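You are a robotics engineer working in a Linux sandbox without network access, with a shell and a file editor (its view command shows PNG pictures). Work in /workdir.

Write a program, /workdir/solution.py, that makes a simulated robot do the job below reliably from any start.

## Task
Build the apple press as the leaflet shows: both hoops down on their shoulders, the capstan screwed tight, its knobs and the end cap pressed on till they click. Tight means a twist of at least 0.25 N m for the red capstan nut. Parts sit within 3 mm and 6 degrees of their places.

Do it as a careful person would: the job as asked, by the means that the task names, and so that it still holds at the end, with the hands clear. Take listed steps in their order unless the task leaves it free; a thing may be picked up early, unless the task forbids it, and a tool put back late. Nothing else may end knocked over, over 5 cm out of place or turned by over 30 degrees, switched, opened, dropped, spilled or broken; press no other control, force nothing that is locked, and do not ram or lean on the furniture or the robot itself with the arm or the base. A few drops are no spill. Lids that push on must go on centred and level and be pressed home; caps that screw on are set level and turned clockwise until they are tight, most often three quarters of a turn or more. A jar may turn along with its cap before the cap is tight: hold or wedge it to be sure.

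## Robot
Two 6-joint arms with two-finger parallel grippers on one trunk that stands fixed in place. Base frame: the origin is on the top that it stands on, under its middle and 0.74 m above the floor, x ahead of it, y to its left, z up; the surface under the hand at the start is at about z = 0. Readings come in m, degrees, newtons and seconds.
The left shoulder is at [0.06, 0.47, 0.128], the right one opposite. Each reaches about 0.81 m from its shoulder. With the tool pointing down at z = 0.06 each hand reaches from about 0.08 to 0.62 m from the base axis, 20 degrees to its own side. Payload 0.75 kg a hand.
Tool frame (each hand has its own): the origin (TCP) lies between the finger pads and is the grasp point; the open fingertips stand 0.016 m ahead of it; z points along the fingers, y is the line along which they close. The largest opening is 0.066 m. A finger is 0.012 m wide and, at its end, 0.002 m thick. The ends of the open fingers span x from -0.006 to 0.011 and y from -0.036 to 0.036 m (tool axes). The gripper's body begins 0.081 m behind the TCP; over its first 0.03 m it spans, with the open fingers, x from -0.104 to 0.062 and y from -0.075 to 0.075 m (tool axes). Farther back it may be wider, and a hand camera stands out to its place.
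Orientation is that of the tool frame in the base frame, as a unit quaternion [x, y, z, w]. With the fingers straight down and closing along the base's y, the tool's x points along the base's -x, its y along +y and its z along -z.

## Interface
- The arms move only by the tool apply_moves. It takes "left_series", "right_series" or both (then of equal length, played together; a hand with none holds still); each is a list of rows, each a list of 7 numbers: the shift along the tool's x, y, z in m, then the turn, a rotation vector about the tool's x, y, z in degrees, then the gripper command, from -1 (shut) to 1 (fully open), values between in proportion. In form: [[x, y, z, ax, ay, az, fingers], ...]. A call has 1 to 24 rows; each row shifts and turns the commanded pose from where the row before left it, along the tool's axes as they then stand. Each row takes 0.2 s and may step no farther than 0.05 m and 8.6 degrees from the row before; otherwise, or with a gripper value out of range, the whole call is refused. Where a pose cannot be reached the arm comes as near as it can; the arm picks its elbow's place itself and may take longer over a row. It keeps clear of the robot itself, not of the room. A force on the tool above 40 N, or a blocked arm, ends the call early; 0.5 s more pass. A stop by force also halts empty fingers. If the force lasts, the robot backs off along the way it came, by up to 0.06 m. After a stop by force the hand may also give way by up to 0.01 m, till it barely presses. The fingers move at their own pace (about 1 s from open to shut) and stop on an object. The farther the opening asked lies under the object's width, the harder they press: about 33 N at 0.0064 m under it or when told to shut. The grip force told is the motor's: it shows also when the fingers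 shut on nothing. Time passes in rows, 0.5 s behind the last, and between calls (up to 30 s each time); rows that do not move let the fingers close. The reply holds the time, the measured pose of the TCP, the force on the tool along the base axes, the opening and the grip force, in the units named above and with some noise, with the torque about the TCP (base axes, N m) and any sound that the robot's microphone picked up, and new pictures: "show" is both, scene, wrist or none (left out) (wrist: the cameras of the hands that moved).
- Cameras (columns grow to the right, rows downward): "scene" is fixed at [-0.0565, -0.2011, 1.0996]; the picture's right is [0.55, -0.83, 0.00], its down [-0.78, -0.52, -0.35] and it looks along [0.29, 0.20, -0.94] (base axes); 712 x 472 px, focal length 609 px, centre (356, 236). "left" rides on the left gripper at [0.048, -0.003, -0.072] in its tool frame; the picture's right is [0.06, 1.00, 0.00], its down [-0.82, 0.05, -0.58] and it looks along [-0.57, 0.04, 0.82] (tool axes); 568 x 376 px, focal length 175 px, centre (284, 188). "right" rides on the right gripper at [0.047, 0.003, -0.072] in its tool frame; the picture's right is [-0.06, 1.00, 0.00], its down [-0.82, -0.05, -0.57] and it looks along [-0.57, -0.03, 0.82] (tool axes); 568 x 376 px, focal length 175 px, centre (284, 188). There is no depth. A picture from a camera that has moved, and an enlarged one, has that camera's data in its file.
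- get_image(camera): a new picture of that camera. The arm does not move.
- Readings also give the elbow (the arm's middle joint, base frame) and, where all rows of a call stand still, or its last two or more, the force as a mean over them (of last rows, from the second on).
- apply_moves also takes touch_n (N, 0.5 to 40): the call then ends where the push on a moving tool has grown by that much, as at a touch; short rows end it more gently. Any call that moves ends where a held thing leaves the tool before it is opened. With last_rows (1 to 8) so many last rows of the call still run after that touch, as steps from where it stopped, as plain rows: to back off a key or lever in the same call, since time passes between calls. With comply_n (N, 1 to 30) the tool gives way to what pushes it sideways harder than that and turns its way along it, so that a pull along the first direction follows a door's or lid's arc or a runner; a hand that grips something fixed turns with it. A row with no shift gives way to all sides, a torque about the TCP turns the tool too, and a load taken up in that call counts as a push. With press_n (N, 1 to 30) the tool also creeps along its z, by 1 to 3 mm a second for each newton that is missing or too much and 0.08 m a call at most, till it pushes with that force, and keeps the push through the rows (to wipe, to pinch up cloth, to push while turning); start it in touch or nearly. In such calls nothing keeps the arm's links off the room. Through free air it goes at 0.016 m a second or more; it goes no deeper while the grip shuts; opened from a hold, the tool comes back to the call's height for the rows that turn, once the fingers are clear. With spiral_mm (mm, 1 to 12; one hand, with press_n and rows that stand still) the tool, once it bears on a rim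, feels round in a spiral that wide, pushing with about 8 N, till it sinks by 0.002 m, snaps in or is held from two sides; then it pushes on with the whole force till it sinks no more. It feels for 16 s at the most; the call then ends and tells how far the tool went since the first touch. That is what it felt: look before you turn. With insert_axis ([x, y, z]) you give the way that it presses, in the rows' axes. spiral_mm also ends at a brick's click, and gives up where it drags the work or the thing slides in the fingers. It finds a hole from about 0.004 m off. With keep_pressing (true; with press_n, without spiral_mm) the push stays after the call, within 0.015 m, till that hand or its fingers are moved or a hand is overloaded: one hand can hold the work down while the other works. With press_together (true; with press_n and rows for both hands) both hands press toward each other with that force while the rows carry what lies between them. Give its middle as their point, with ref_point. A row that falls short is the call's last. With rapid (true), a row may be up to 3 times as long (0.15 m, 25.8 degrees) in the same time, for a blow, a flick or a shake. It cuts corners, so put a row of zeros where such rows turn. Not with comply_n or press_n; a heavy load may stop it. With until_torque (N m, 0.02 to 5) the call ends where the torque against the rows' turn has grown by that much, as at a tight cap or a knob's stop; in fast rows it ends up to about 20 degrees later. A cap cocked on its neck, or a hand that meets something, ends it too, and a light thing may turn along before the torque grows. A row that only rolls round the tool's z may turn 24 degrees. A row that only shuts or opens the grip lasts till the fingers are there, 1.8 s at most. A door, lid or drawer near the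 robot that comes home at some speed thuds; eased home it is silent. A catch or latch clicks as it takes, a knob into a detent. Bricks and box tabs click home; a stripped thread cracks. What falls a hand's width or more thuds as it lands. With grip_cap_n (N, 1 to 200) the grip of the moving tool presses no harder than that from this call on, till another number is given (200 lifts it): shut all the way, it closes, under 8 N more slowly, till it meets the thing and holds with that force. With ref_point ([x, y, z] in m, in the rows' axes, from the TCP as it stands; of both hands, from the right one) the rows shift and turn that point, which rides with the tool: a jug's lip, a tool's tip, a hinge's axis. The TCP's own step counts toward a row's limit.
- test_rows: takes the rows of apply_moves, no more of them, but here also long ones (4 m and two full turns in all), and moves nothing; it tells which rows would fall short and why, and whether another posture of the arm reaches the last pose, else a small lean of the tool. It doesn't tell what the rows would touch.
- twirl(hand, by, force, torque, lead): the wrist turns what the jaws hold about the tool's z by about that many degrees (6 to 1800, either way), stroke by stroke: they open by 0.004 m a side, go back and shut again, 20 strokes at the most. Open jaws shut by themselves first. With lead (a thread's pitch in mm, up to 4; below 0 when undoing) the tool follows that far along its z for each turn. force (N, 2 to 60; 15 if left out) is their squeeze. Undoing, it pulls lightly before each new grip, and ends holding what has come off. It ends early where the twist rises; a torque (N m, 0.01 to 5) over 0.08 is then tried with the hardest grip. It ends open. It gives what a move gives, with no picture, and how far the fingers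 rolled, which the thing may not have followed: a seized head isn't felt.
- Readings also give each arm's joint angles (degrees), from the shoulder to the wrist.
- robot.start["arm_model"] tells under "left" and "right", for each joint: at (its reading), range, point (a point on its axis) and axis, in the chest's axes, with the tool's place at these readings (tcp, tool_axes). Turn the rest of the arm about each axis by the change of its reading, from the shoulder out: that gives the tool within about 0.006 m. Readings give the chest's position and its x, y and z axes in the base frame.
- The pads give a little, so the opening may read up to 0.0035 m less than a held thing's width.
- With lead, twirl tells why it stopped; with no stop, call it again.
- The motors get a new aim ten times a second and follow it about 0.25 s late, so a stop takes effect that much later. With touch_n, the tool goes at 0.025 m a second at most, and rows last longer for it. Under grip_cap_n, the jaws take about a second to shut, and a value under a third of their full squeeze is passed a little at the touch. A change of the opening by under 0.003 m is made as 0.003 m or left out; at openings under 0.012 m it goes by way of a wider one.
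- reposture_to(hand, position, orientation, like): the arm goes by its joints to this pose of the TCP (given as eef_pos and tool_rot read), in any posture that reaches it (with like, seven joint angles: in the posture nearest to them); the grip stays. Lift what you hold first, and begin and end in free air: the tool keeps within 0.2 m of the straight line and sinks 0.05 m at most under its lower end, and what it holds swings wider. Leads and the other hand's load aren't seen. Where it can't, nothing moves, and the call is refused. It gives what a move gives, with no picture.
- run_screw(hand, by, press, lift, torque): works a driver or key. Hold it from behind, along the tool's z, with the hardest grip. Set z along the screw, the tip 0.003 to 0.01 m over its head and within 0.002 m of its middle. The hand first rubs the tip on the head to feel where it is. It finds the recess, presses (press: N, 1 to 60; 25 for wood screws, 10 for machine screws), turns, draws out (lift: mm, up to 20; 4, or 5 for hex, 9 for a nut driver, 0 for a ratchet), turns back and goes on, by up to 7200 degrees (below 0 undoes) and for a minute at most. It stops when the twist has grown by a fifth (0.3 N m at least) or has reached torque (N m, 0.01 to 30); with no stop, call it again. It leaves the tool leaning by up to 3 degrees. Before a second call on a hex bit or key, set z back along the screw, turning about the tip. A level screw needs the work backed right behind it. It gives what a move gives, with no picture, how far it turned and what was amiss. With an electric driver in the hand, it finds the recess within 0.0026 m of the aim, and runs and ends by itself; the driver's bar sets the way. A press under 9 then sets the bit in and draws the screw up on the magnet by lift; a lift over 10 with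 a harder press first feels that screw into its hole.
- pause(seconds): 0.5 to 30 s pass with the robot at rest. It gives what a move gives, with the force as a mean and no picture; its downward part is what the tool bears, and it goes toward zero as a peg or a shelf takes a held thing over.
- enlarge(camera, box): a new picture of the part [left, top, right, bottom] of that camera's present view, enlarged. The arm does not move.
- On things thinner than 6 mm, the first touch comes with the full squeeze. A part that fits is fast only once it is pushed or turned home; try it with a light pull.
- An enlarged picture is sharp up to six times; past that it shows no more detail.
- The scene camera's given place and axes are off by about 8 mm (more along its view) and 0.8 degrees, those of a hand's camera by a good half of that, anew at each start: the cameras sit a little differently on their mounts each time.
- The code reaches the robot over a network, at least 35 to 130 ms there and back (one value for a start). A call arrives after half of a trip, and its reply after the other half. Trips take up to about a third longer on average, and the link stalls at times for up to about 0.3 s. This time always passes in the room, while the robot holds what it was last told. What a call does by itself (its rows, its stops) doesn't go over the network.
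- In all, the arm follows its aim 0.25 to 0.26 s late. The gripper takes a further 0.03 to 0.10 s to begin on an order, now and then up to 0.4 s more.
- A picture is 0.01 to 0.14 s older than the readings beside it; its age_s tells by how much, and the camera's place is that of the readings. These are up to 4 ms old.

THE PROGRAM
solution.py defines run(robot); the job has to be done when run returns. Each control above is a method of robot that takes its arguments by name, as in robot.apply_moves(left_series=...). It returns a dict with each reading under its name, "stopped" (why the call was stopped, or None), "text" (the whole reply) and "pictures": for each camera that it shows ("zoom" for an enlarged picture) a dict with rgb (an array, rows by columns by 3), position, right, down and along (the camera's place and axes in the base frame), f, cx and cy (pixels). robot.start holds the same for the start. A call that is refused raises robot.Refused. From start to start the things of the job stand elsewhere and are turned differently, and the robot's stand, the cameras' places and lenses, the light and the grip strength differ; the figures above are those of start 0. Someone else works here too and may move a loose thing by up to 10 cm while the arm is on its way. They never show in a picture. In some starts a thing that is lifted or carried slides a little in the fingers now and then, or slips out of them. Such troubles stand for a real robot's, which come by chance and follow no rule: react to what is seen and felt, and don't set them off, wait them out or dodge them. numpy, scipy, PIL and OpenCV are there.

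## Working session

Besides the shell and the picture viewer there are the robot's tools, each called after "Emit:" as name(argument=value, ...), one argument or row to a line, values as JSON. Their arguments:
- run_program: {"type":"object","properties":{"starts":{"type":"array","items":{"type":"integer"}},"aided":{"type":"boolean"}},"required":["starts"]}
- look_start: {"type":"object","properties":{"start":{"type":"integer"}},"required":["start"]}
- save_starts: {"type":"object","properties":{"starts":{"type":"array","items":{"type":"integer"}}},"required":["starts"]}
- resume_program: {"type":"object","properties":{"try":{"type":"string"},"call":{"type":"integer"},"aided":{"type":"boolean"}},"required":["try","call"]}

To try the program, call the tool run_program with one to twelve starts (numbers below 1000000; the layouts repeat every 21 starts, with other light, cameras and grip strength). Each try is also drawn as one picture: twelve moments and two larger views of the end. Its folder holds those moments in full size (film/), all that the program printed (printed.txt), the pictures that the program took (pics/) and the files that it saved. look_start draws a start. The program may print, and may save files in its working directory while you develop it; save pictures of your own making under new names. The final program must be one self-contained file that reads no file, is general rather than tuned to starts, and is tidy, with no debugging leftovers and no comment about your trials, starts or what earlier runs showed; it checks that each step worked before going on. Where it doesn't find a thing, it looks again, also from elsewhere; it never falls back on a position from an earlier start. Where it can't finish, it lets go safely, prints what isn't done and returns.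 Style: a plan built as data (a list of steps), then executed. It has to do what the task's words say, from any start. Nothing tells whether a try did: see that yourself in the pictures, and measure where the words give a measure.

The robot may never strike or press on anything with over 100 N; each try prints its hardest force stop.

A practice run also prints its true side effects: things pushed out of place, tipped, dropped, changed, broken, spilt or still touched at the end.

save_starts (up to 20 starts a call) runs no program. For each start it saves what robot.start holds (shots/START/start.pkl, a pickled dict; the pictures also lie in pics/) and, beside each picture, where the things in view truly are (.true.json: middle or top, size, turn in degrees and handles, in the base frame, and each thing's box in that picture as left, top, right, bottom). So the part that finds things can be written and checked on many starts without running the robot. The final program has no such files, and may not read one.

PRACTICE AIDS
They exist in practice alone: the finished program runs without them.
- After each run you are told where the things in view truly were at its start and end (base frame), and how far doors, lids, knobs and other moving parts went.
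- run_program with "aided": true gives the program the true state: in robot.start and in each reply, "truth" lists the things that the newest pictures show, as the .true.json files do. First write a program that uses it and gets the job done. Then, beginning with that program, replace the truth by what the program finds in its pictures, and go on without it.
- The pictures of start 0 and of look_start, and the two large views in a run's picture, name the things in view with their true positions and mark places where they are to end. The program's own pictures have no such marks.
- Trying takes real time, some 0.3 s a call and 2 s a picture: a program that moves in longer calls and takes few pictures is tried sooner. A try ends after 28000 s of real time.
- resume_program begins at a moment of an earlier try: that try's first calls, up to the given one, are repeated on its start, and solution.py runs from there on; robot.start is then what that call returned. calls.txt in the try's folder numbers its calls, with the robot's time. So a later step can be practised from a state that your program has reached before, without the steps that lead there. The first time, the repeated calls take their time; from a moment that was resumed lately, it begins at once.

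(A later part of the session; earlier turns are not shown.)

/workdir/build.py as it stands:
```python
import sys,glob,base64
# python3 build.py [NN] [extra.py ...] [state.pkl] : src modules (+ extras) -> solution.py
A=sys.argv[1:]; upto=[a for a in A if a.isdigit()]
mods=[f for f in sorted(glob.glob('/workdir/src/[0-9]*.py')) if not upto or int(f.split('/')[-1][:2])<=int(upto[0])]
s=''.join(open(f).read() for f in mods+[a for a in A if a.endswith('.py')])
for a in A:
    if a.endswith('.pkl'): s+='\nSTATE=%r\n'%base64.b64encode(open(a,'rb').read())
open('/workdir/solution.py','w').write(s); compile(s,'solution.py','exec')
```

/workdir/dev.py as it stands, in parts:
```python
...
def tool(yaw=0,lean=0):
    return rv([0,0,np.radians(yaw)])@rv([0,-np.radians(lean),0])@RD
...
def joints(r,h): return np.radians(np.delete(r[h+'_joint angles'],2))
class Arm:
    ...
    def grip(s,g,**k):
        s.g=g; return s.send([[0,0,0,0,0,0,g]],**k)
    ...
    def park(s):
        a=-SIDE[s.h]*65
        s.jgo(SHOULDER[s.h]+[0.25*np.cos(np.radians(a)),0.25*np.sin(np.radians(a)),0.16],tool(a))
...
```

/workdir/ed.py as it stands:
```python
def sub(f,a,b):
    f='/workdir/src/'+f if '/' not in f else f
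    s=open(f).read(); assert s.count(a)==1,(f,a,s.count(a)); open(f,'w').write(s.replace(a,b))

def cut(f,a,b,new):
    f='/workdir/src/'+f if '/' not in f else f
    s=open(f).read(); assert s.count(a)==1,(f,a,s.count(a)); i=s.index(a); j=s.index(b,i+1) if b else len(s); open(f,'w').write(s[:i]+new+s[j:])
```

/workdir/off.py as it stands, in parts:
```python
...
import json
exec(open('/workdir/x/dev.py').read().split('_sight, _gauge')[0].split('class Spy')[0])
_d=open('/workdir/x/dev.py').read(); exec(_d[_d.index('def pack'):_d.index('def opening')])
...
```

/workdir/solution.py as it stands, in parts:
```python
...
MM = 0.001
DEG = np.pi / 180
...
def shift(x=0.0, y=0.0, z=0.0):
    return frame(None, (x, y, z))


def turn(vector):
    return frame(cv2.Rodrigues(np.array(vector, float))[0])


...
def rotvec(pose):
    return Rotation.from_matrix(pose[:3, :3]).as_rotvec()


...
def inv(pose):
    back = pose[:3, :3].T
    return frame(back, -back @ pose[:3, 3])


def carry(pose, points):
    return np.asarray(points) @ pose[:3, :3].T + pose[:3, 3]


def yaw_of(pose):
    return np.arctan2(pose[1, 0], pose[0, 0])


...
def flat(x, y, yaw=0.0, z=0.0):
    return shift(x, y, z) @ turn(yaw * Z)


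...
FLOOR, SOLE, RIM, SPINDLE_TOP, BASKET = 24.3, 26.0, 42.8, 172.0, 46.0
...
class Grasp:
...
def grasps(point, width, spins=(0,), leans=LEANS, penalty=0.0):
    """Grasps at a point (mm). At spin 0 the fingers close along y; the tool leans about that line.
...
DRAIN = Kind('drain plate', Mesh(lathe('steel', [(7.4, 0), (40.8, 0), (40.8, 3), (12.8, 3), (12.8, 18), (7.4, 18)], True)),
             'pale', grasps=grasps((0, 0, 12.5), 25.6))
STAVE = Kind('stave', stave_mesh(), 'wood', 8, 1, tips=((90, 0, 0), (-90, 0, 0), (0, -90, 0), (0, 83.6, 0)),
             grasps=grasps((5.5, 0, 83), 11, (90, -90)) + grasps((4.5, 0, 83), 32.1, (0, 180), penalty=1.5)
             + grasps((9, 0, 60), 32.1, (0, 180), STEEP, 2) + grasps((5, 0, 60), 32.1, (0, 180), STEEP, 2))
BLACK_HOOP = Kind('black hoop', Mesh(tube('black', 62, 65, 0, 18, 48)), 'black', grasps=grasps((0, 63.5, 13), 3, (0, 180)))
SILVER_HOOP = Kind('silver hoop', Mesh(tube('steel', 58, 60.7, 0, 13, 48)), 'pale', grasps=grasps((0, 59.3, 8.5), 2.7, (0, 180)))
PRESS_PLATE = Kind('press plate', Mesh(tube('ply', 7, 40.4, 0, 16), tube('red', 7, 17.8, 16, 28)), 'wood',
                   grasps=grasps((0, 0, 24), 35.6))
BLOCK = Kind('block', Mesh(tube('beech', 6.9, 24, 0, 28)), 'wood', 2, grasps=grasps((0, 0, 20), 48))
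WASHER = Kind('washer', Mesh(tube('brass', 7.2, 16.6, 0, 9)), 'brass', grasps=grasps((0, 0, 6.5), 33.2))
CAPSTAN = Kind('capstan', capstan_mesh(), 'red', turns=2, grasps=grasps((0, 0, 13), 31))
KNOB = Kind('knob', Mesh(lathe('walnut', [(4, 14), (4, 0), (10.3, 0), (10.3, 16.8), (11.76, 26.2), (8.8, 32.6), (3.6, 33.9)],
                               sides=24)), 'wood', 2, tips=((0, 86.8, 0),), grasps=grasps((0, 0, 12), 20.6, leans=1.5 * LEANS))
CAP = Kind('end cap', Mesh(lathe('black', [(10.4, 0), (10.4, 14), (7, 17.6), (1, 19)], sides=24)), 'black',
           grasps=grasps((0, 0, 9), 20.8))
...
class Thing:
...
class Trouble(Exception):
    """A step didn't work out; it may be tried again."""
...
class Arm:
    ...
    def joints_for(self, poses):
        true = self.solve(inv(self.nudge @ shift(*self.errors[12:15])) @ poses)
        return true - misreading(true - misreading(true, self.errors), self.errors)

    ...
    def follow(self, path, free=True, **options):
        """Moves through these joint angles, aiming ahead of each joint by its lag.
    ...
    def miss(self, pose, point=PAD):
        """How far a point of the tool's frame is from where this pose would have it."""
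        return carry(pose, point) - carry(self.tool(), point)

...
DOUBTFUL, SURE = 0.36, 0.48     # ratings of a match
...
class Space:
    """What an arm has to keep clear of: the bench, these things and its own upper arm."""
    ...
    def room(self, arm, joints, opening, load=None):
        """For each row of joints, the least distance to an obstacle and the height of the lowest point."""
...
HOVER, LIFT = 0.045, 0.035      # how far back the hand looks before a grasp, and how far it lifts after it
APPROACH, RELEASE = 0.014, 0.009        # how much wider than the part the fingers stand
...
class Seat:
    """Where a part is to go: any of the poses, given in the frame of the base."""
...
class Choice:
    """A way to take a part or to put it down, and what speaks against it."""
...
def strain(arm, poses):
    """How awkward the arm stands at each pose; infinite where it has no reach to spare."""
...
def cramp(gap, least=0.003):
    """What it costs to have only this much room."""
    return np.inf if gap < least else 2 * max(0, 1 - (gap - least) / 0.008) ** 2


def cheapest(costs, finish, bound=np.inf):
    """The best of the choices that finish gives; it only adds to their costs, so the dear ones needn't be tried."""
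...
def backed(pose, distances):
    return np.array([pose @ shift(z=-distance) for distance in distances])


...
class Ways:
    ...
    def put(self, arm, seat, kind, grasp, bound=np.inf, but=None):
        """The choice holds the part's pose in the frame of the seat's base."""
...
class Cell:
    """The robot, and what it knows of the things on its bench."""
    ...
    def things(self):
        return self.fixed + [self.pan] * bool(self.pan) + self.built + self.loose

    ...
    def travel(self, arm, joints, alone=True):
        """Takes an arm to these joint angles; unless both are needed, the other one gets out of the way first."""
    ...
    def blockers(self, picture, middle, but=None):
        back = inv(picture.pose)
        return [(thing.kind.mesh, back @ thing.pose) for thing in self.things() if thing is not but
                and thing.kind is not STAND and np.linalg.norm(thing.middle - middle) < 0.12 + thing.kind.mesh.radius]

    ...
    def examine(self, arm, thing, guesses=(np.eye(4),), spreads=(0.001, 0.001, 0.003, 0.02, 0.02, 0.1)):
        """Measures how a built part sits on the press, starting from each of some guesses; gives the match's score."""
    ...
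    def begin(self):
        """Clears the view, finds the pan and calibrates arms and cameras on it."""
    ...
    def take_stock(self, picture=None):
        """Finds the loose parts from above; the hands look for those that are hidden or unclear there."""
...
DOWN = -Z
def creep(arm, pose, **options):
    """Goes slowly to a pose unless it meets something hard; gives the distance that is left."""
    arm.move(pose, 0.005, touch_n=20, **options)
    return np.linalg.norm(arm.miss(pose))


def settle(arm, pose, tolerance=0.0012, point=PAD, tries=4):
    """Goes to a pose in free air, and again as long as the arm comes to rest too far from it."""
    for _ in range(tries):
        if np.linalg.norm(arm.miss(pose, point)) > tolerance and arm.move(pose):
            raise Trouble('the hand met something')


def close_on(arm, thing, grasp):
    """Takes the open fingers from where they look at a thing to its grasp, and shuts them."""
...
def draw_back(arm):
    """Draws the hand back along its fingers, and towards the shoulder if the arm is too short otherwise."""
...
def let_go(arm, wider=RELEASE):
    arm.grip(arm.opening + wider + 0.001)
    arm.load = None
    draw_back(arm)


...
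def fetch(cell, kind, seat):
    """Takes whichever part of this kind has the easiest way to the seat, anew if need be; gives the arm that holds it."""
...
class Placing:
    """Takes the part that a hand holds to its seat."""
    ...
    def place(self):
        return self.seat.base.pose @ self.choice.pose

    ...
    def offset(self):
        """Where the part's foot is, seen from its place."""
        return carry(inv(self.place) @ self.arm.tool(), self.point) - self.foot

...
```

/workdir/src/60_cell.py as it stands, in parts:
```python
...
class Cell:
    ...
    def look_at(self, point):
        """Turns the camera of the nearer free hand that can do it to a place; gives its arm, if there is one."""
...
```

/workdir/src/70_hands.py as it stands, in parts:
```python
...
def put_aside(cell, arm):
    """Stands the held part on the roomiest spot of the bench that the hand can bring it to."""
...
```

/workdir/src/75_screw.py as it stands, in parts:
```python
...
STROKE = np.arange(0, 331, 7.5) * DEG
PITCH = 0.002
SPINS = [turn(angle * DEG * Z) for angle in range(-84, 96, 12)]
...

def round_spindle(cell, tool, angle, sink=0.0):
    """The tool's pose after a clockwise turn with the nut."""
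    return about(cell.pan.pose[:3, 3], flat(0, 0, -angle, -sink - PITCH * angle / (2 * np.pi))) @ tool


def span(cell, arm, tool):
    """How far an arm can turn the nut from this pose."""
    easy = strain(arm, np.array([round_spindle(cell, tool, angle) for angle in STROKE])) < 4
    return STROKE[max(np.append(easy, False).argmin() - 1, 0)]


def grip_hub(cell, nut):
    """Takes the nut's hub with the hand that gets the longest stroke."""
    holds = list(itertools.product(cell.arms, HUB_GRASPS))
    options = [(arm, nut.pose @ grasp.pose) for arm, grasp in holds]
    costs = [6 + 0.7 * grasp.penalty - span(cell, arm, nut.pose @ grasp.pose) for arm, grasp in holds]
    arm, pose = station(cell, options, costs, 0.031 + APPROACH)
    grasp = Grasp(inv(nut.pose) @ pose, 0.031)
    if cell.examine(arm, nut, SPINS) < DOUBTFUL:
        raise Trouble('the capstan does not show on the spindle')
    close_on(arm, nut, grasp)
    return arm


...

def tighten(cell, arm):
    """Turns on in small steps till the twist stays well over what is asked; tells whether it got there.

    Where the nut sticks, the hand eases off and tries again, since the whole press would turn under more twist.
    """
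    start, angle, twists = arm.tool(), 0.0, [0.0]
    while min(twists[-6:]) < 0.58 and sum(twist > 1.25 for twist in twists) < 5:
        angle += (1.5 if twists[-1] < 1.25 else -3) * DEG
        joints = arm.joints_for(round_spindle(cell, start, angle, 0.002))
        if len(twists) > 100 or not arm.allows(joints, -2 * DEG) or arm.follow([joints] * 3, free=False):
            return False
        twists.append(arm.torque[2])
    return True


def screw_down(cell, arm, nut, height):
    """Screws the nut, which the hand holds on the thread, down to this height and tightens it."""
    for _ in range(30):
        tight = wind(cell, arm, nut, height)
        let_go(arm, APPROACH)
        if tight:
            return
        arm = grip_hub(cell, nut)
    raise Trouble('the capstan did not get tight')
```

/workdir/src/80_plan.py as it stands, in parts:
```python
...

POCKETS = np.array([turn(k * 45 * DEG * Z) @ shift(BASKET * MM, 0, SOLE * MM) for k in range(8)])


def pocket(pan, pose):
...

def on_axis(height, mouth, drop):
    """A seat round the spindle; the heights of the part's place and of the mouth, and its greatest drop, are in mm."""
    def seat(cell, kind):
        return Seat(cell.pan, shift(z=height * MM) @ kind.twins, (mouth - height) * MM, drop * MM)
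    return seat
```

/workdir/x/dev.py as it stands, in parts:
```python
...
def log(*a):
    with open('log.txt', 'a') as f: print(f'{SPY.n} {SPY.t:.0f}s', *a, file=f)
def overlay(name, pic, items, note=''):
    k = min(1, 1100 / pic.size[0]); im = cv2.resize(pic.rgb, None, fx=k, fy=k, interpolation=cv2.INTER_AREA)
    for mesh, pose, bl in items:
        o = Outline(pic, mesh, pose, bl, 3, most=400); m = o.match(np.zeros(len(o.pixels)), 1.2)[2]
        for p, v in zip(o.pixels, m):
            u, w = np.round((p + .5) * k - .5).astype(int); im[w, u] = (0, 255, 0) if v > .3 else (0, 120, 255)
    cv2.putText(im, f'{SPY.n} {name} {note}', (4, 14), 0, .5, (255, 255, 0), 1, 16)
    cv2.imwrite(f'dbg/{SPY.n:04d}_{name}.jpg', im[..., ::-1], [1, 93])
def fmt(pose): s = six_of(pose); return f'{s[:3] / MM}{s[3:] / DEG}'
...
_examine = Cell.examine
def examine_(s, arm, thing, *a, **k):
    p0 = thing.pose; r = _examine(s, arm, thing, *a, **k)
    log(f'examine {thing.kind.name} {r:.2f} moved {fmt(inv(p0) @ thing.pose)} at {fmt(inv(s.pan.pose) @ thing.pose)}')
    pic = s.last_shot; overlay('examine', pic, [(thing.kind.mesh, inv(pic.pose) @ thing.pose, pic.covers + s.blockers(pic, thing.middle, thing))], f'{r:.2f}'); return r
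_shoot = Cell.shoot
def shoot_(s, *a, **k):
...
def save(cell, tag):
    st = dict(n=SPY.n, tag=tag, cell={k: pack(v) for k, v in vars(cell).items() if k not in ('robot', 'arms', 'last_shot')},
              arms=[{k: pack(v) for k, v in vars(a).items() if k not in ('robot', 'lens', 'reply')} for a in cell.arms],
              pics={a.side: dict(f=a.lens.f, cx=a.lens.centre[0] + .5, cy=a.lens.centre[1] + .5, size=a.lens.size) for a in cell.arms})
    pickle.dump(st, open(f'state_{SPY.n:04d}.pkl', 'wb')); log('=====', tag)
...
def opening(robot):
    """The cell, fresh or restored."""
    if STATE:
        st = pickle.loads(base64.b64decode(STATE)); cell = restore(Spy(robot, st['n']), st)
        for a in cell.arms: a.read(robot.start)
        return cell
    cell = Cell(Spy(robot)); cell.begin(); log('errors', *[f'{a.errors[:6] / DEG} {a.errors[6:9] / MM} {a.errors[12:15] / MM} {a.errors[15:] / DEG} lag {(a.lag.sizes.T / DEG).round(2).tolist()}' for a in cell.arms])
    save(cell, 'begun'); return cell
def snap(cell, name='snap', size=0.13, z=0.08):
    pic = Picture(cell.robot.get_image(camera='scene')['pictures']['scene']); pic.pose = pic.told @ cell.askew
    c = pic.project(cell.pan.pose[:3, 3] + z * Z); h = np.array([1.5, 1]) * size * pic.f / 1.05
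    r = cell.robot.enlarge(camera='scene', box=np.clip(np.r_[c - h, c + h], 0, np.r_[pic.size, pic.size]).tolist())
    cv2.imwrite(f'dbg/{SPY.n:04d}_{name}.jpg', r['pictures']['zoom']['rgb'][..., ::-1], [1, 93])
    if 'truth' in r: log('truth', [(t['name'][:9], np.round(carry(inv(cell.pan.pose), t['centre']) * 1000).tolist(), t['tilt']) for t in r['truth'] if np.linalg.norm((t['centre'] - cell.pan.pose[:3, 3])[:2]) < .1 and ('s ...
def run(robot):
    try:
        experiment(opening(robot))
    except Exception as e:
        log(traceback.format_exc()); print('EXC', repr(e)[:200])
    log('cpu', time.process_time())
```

```bash
cd /workdir; cat > src/72_push.py <<'E'


# ---------------------------------------------------------------- pushing home

TIP = np.array([3.3, 0, 14.7]) * MM     # the fingers' ends in the tool's frame


def station(cell, options, costs, opening, but=None):
    """Takes the hand that is best for it to just behind one of the options, which are pairs of an arm and a pose."""
    space = Space([thing for thing in cell.things() if thing is not but])

    def finish(index):
        arm, pose = options[index]
        gaps = space.gaps(arm, arm.joints_for(backed(pose, np.linspace(0.002, HOVER, 5))), opening)
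        return Choice(costs[index] + 0.2 * cramp(gaps.min(), 0.001) + 0.6 * arm.parked, hold=options[index])

    choice = cheapest(costs, finish)
    if choice.hold is None:
        raise Trouble('no hand can get at the press')
    arm, pose = choice.hold
    arm.fingers = opening
    cell.travel(arm, arm.joints_for(pose @ shift(z=-HOVER)))
    return arm, pose


def push(cell, part, spot, opening, most):
    """Pushes down on a spot of a built part with the fingers' ends, harder and harder till it clicks or gives way."""
    options, costs = [], []
    for arm, spin, lean in itertools.product(cell.arms, np.arange(0, 360, 30) * DEG, np.arange(-40, 41, 10) * DEG):
        corner = TIP + np.clip(lean / (20 * DEG), -1, 1) * 0.004 * X
        options.append((arm, shift(*carry(part.pose, spot)) @ turn(spin * Z) @ turn((np.pi - lean) * Y) @ shift(*-corner)))
        costs.append(strain(arm, backed(options[-1][1], (0, HOVER))).max() + 4 * lean ** 2)
    arm, pose = station(cell, options, costs, opening, part)
    pose = shift(*-carry(part.pose, spot)) @ pose
    seen = cell.examine(arm, part)
    pose = shift(*carry((seen if seen.rating > DOUBTFUL else part).pose, spot)) @ pose
    settle(arm, shift(z=0.006) @ pose, 0.001)
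    clicks = arm.clicks
    creep(arm, shift(z=-0.003) @ pose, free=False)
    for force in np.arange(min(8, most), most + 1, 3):
        if arm.clicks == clicks and np.linalg.norm(arm.force) < 33 and np.linalg.norm(arm.miss(pose)) < 0.009:
            arm.lean(TIP, force * DOWN)
    arm.lean(TIP, 0 * DOWN, rows=2)
    draw_back(arm)


def see(cell, part, guesses):
    """A built part as a hand's camera shows it, from above if it is unclear from where the hand stands."""
    near = [arm for arm in cell.arms if np.linalg.norm(arm.tool()[:3, 3] - part.middle) < 0.18]
    seen = cell.examine(near[0], part, guesses) if near else Thing(part.kind, part.pose, 0)
    arm = cell.look_at(part.middle) if seen.rating < DOUBTFUL else None
    return max(seen, cell.examine(arm, part, guesses), key=lambda option: option.rating) if arm else seen


def slide_home(cell, part):
    """Checks that a part has gone down to its place."""
    seen = see(cell, part, [shift(z=height) for height in np.arange(0.006, 0.05, 0.006)])
    if seen.rating < DOUBTFUL or np.linalg.norm(seen.middle - part.middle) > 0.004:
        print('unclear', part.kind.name, seen.rating, seen.middle - part.middle)


def click_home(cell, part):
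    """Presses a knob or the cap on till the microphone tells that it is home."""
    fastened = sum(thing.kind in (KNOB, CAP) for thing in cell.built)
    for _ in range(3):
        if sum(arm.clicks for arm in cell.arms) >= fastened:
            return
        slide_home(cell, part)
        push(cell, part, part.kind.height * Z, 0.006, 32)
    raise Trouble(f'the {part.kind.name} did not click')
E
python3 - <<'E'
from ed import sub,cut
cut('75_screw.py','def grip_hub(','def tighten(','''def measure_nut(cell, nut, seen):
    """Takes over how high the nut stands and how it is turned."""
    if seen.rating < DOUBTFUL:
        raise Trouble('the capstan does not show on the spindle')
    nut.pose = cell.pan.pose @ flat(0, 0, yaw_of(inv(cell.pan.pose) @ seen.pose), max(seen.pose[2, 3], NUT_TIGHT))


def grip_hub(cell, nut):
    """Takes the nut's hub with the hand that gets the longest stroke."""
    holds = list(itertools.product(cell.arms, HUB_GRASPS))
    options = [(arm, nut.pose @ grasp.pose) for arm, grasp in holds]
    costs = [6 + 0.7 * grasp.penalty - span(cell, arm, nut.pose @ grasp.pose) for arm, grasp in holds]
    arm, pose = station(cell, options, costs, HUB + APPROACH)
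    grasp = Grasp(inv(nut.pose) @ pose, HUB)
    measure_nut(cell, nut, cell.examine(arm, nut))
    close_on(arm, nut, grasp)
    return arm


def wind(cell, arm, nut):
    """Turns the gripped nut as far as the arm goes, gently where it is nearly down; tells whether it is tight."""
    start = arm.tool()
    whole = span(cell, arm, start)
    free = np.clip((nut.pose[2, 3] - NUT_TIGHT - 0.0012) / PITCH * 2 * np.pi, 0, whole)
    angles = np.r_[np.arange(0, free, 7.5 * DEG), np.arange(free, whole + 1e-6, 3.5 * DEG)][1:]
    poses = [round_spindle(cell, start, angle, min(0.003, 0.008 * angle)) for angle in angles]
    tight = bool(poses and arm.follow(arm.joints_for(np.array(poses)), free=False, until_torque=0.35)) and tighten(cell, arm)
    nut.pose = round_spindle(cell, nut.pose, (0.1 - yaw_of(arm.tool() @ inv(start))) % (2 * np.pi) - 0.1)
    return tight


''')
cut('75_screw.py','def screw_down(',None,'''def screw_down(cell, nut):
    """Screws the nut down stroke by stroke, and tightens it."""
    tight = False
    for _ in range(30):
        measure_nut(cell, nut, see(cell, nut, SPINS))
        if tight:
            break
        arm = grip_hub(cell, nut)
        tight = wind(cell, arm, nut)
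        let_go(arm, APPROACH)
    if not tight or nut.pose[2, 3] > NUT_TIGHT + 0.004:
        raise Trouble('the capstan did not get tight on the washer')
''')
cut('75_screw.py','PITCH = 0.002','def round_spindle','''PITCH, HUB, NUT_TIGHT = 0.002, 0.031, 0.137
SPINS = [turn(angle * DEG * Z) for angle in range(-84, 96, 12) if angle]
HUB_GRASPS = grasps((0, 0, 13), HUB / MM, (0, 180, -20, 20, 160, 200), np.arange(-40, 41, 10) * DEG)


''')
cut('80_plan.py','def on_axis(',None,'''def on_axis(height, drop=0, clear=10):
    """A seat round the spindle, in mm: how high it is, how far the part may slide to it, and the room to line it up."""
    def seat(cell, kind):
        staves = tuple(thing for thing in cell.built if thing.kind is STAVE and kind in (BLACK_HOOP, SILVER_HOOP))
        poses = np.array([flat(0, 0, yaw, height * MM) for yaw in np.arange(0, 360, 15) * DEG])
        return Seat(cell.pan, poses, (SPINDLE_TOP - height) * MM, drop * MM, clear * MM, yielding=staves)
    return seat


def free_pin(cell, kind):
    nut = next(thing for thing in cell.built if thing.kind is CAPSTAN)
    knobs = [thing.pose[:3, 3] for thing in cell.built if thing.kind is KNOB]
    pins = [pin for pin in PINS if all(np.linalg.norm((nut.pose @ pin)[:3, 3] - knob) > 0.03 for knob in knobs)]
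    return Seat(nut, np.concatenate([pin @ kind.twins for pin in pins]), 0.0161)


@dataclass
class Step:
    title: str
    kind: Kind
    seat: Callable          # picks the seat for the part
    put: Callable           # brings the held part into it
    finish: Callable        # gets the part home, and checks that it is


PLAN = [
    Step('drain plate', DRAIN, on_axis(SOLE, 90), Placing.insert, slide_home),
    *(Step(f'stave {number}', STAVE, hardest_pocket, Placing.insert, slide_home) for number in range(1, 9)),
    Step('black hoop', BLACK_HOOP, on_axis(58, 35, 18), Placing.drape, slide_home),
    Step('silver hoop', SILVER_HOOP, on_axis(100, 10.5, 18), Placing.drape, slide_home),
    Step('press plate', PRESS_PLATE, on_axis(44, 80), Placing.insert, slide_home),
    Step('lower block', BLOCK, on_axis(72, 60), Placing.insert, slide_home),
    Step('upper block', BLOCK, on_axis(100, 30), Placing.insert, slide_home),
    Step('washer', WASHER, on_axis(128, 30), Placing.insert, slide_home),
    Step('capstan', CAPSTAN, on_axis(147), Placing.insert, screw_down),
    Step('first knob', KNOB, free_pin, Placing.insert, click_home),
    Step('second knob', KNOB, free_pin, Placing.insert, click_home),
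    Step('end cap', CAP, on_axis(160), Placing.insert, click_home),
]
FAULTS = (Trouble, ValueError, cv2.error)       # a picture or a fit that makes no sense raises one of the last two


def clear_hands(cell):
    """Gets both hands out of whatever they are in, and empty to their places at the sides."""
    for arm in cell.arms:
        if not arm.parked:
            if not arm.load and arm.fingers == 0:
                arm.grip(arm.opening + RELEASE)
            if Space(cell.things()).room(arm, arm.joints[None], arm.opening, arm.load)[0][0] < 0.015:
                draw_back(arm, Z if arm.load else None)
        if arm.load:
            put_aside(cell, arm)
    for arm in cell.arms:
        cell.park(arm)


def perform(cell, step):
    """Carries out a step; after a mishap it looks at everything afresh and goes on from what it finds."""
    part = None
    for attempt in range(7):
        try:
            if attempt:
                clear_hands(cell)
                cell.take_stock()
            if part not in cell.built:
                seat = step.seat(cell, step.kind)
                placing = Placing(cell, fetch(cell, step.kind, seat), seat)
                step.put(placing)
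                part = Thing(step.kind, placing.place)
                cell.built.append(part)
                let_go(placing.arm)
            step.finish(cell, part)
            return
        except (*FAULTS, cell.robot.Refused) as fault:
            print(f'{step.title}: {fault}')
    raise Trouble(f'gave up at the {step.title}')


def run(robot):
    cell, steps = Cell(robot), list(PLAN)
    try:
        cell.begin()
        while steps:
            perform(cell, steps[0])
            steps.pop(0)
    except (*FAULTS, robot.Refused) as fault:
        print(fault)
    for _ in range(3):
        with contextlib.suppress(*FAULTS, robot.Refused):
            clear_hands(cell)
    print('Not done: ' + ', '.join(step.title for step in steps) + '.' if steps else 'The press is built.')
''')
sub('80_plan.py',"for k in range(8)])\n","for k in range(8)])\nPINS = [shift(0.0521 * side, 0, 0.0159) for side in (1, -1)]\n")
sub('75_screw.py','''        if len(twists) > 100''','''        if len(twists) > 100''')
# dev harness
cut('/workdir/x/dev.py','def examine_(','_shoot = ','''def examine_(s, arm, thing, *a, **k):
    r = _examine(s, arm, thing, *a, **k)
    log(f'examine {thing.kind.name} {r.rating:.2f} moved {fmt(inv(thing.pose) @ r.pose)} at {fmt(inv(s.pan.pose) @ r.pose)}')
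    pic = s.last_shot; overlay('examine', pic, [(thing.kind.mesh, inv(pic.pose) @ r.pose, pic.covers + s.blockers(pic, thing.middle, thing))], f'{r.rating:.2f}'); return r
''')
cut('/workdir/x/dev.py','def run(robot):',None,'''_print = print
def print(*a, **k):
    if 'file' in k: return _print(*a, **k)
    import sys
    log('PRINT', *a)
    if sys.exc_info()[0] not in (None, Trouble): log(traceback.format_exc())
    _print(SPY.n, *a)
for _n in ('line_up', 'feel_in', 'insert', 'drape'):
    def _w(f, n):
        def g(s, *a, **k):
            r = f(s, *a, **k); log(n, r, s.offset() / MM, 'tilt', rotvec(inv(s.place) @ s.arm.tool() @ s.arm.load.pose) / DEG, 'drop', s.choice.drop, s.choice.door); return r
        return g
    setattr(Placing, _n, _w(getattr(Placing, _n), _n))
for _s in PLAN: _s.put = getattr(Placing, _s.put.__name__)
_take = take
def take(cell, arm, thing, grasp):
    log('TAKE', arm.side, thing.kind.name, fmt(thing.pose), 'tool z', (thing.pose @ grasp.pose)[:3, 2], 'w', grasp.width); return _take(cell, arm, thing, grasp)
_clear = clear_hands
def clear_hands(cell):
    save(cell, 'clearing'); _clear(cell); snap(cell)
def experiment(cell):
    try:
        for step in PLAN[len(cell.built):]:
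            perform(cell, step); save(cell, step.title + ' done')
        print('BUILT')
    finally:
        clear_hands(cell)
def run(robot):
    try:
        experiment(opening(robot))
    except Exception as e:
        log(traceback.format_exc()); print('EXC', repr(e)[:200])
    log('cpu', time.process_time())
''')
E
python3 build.py x/dev.py; cat t_ways.py | head -40; python3 -m pyflakes solution.py 2>&1 | head
```

```text
from cal import *
import json,sys
class Rb:
    def __init__(s,st): s.start=st
def truth_things(s):
    T=json.load(open(f'shots/{s}/pics/000_scene.true.json')); T=T if isinstance(T,list) else T['things']
    names={'black':BLACK_HOOP,'brass':WASHER,'capstan':CAPSTAN,'beech':BLOCK,'silver':SILVER_HOOP,'drain':DRAIN,'wooden':PRESS_PLATE}
    out=[]
    for t in T:
        P=flat(*t['centre'][:2],(t['yaw']+90)*DEG,t['foot_top_z'][0])
        if 'pan' in t['name']: pan=Thing(PAN,P@shift(.0105))
        elif 'stave' in t['name']: out.append(Thing(STAVE,P@shift(-.0095) if t['tilt']<5 else P@STAVE.rests[1]))
        else: out+=[Thing(k,P) for n,k in names.items() if n in t['name']]
    x,y=pan.pose[:2,3]
    return pan,[Thing(STAND,np.eye(4)),Thing(LEAFLET,flat(x+.215,y-.02))],out
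def make(s):
    cell=Cell(Rb(pickle.load(open(f'shots/{s}/start.pkl','rb')))); cell.pan,cell.fixed,cell.loose=truth_things(s); return cell
def lean_of(g): return np.arctan2(g.pose[2,0],-g.pose[2,2])/DEG
def do(cell,kind,seat,tag):
    print(tag,end=':')
    for hop in range(4):
        parts=[t for t in cell.loose if t.kind is kind]
        if not parts: print('none',end=' | '); return
        t0=time.time(); J=Journey(cell.things(),cell.arms,parts,seat); p=J.first_pick()
        if p.cost==np.inf: print('FAIL',J.direct.min(),end=' | '); cell.loose.remove(parts[0]); break
        a,g=p.hold; cell.loose.remove(p.thing); J.ways=Ways(cell.things()); put=J.ways.put(a,seat,kind,g); cost=put.cost+g.penalty
        stop=J.stop(a,g,cell.bench) if cost>RELAY+J.direct.min() else Choice()
        print(f'{a.side[0]}{lean_of(g):.0f}w{g.width*1000:.0f} c{p.cost:.1f}'+(f' d{put.drop*1000:.0f}' if put.drop else ''),end='')
        if cost<stop.cost+RELAY: print(end=' | '); break
        if stop.seat is None: print('NOSTOP',end=' | '); break
        cell.loose.append(Thing(kind,stop.seat.poses[0])); print(f' >{(stop.seat.poses[0][:2,3]*1000).round()} {time.time()-t0:.0f}s> ',end='')
    cell.built.append(Thing(kind,seat.base.pose@seat.poses[0]))
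if __name__=='__main__':
  for s in map(int,sys.argv[1:]):
    cell=make(s); t0=time.time(); pan=cell.pan; print(s,pan.pose[:2,3],end=' ')
    st=lambda k,z,d: do(cell,k,on_axis(z,SPINDLE_TOP,d)(cell,k),k.name)
    st(DRAIN,25,90)
    for k in range(8):
        seat=hardest_pocket(cell,STAVE); do(cell,STAVE,seat,'%d'%(wrap(yaw_of(pan.pose@seat.poses[0]))/DEG))
    do(cell,BLACK_HOOP,Seat(pan,shift(z=.09)@BLACK_HOOP.twins,.082,0.02),'black'); cell.built[-1].pose[2,3]=.0553
python3.13: No module named pyflakes
```

```bash
cd /workdir && wc -l src/* x/dev.py build.py && ls runs | tail -5
```

```text
    90 src/00_head.py
    77 src/10_mesh.py
   179 src/20_fit.py
   165 src/25_parts.py
   227 src/30_arm.py
   190 src/40_find.py
   108 src/50_space.py
   224 src/55_ways.py
   318 src/60_cell.py
   240 src/70_hands.py
    70 src/72_push.py
    79 src/75_screw.py
   119 src/80_plan.py
   136 x/dev.py
     8 build.py
  2230 total
027_start0
028_start0
029_start0
030_start0
031_start0
```

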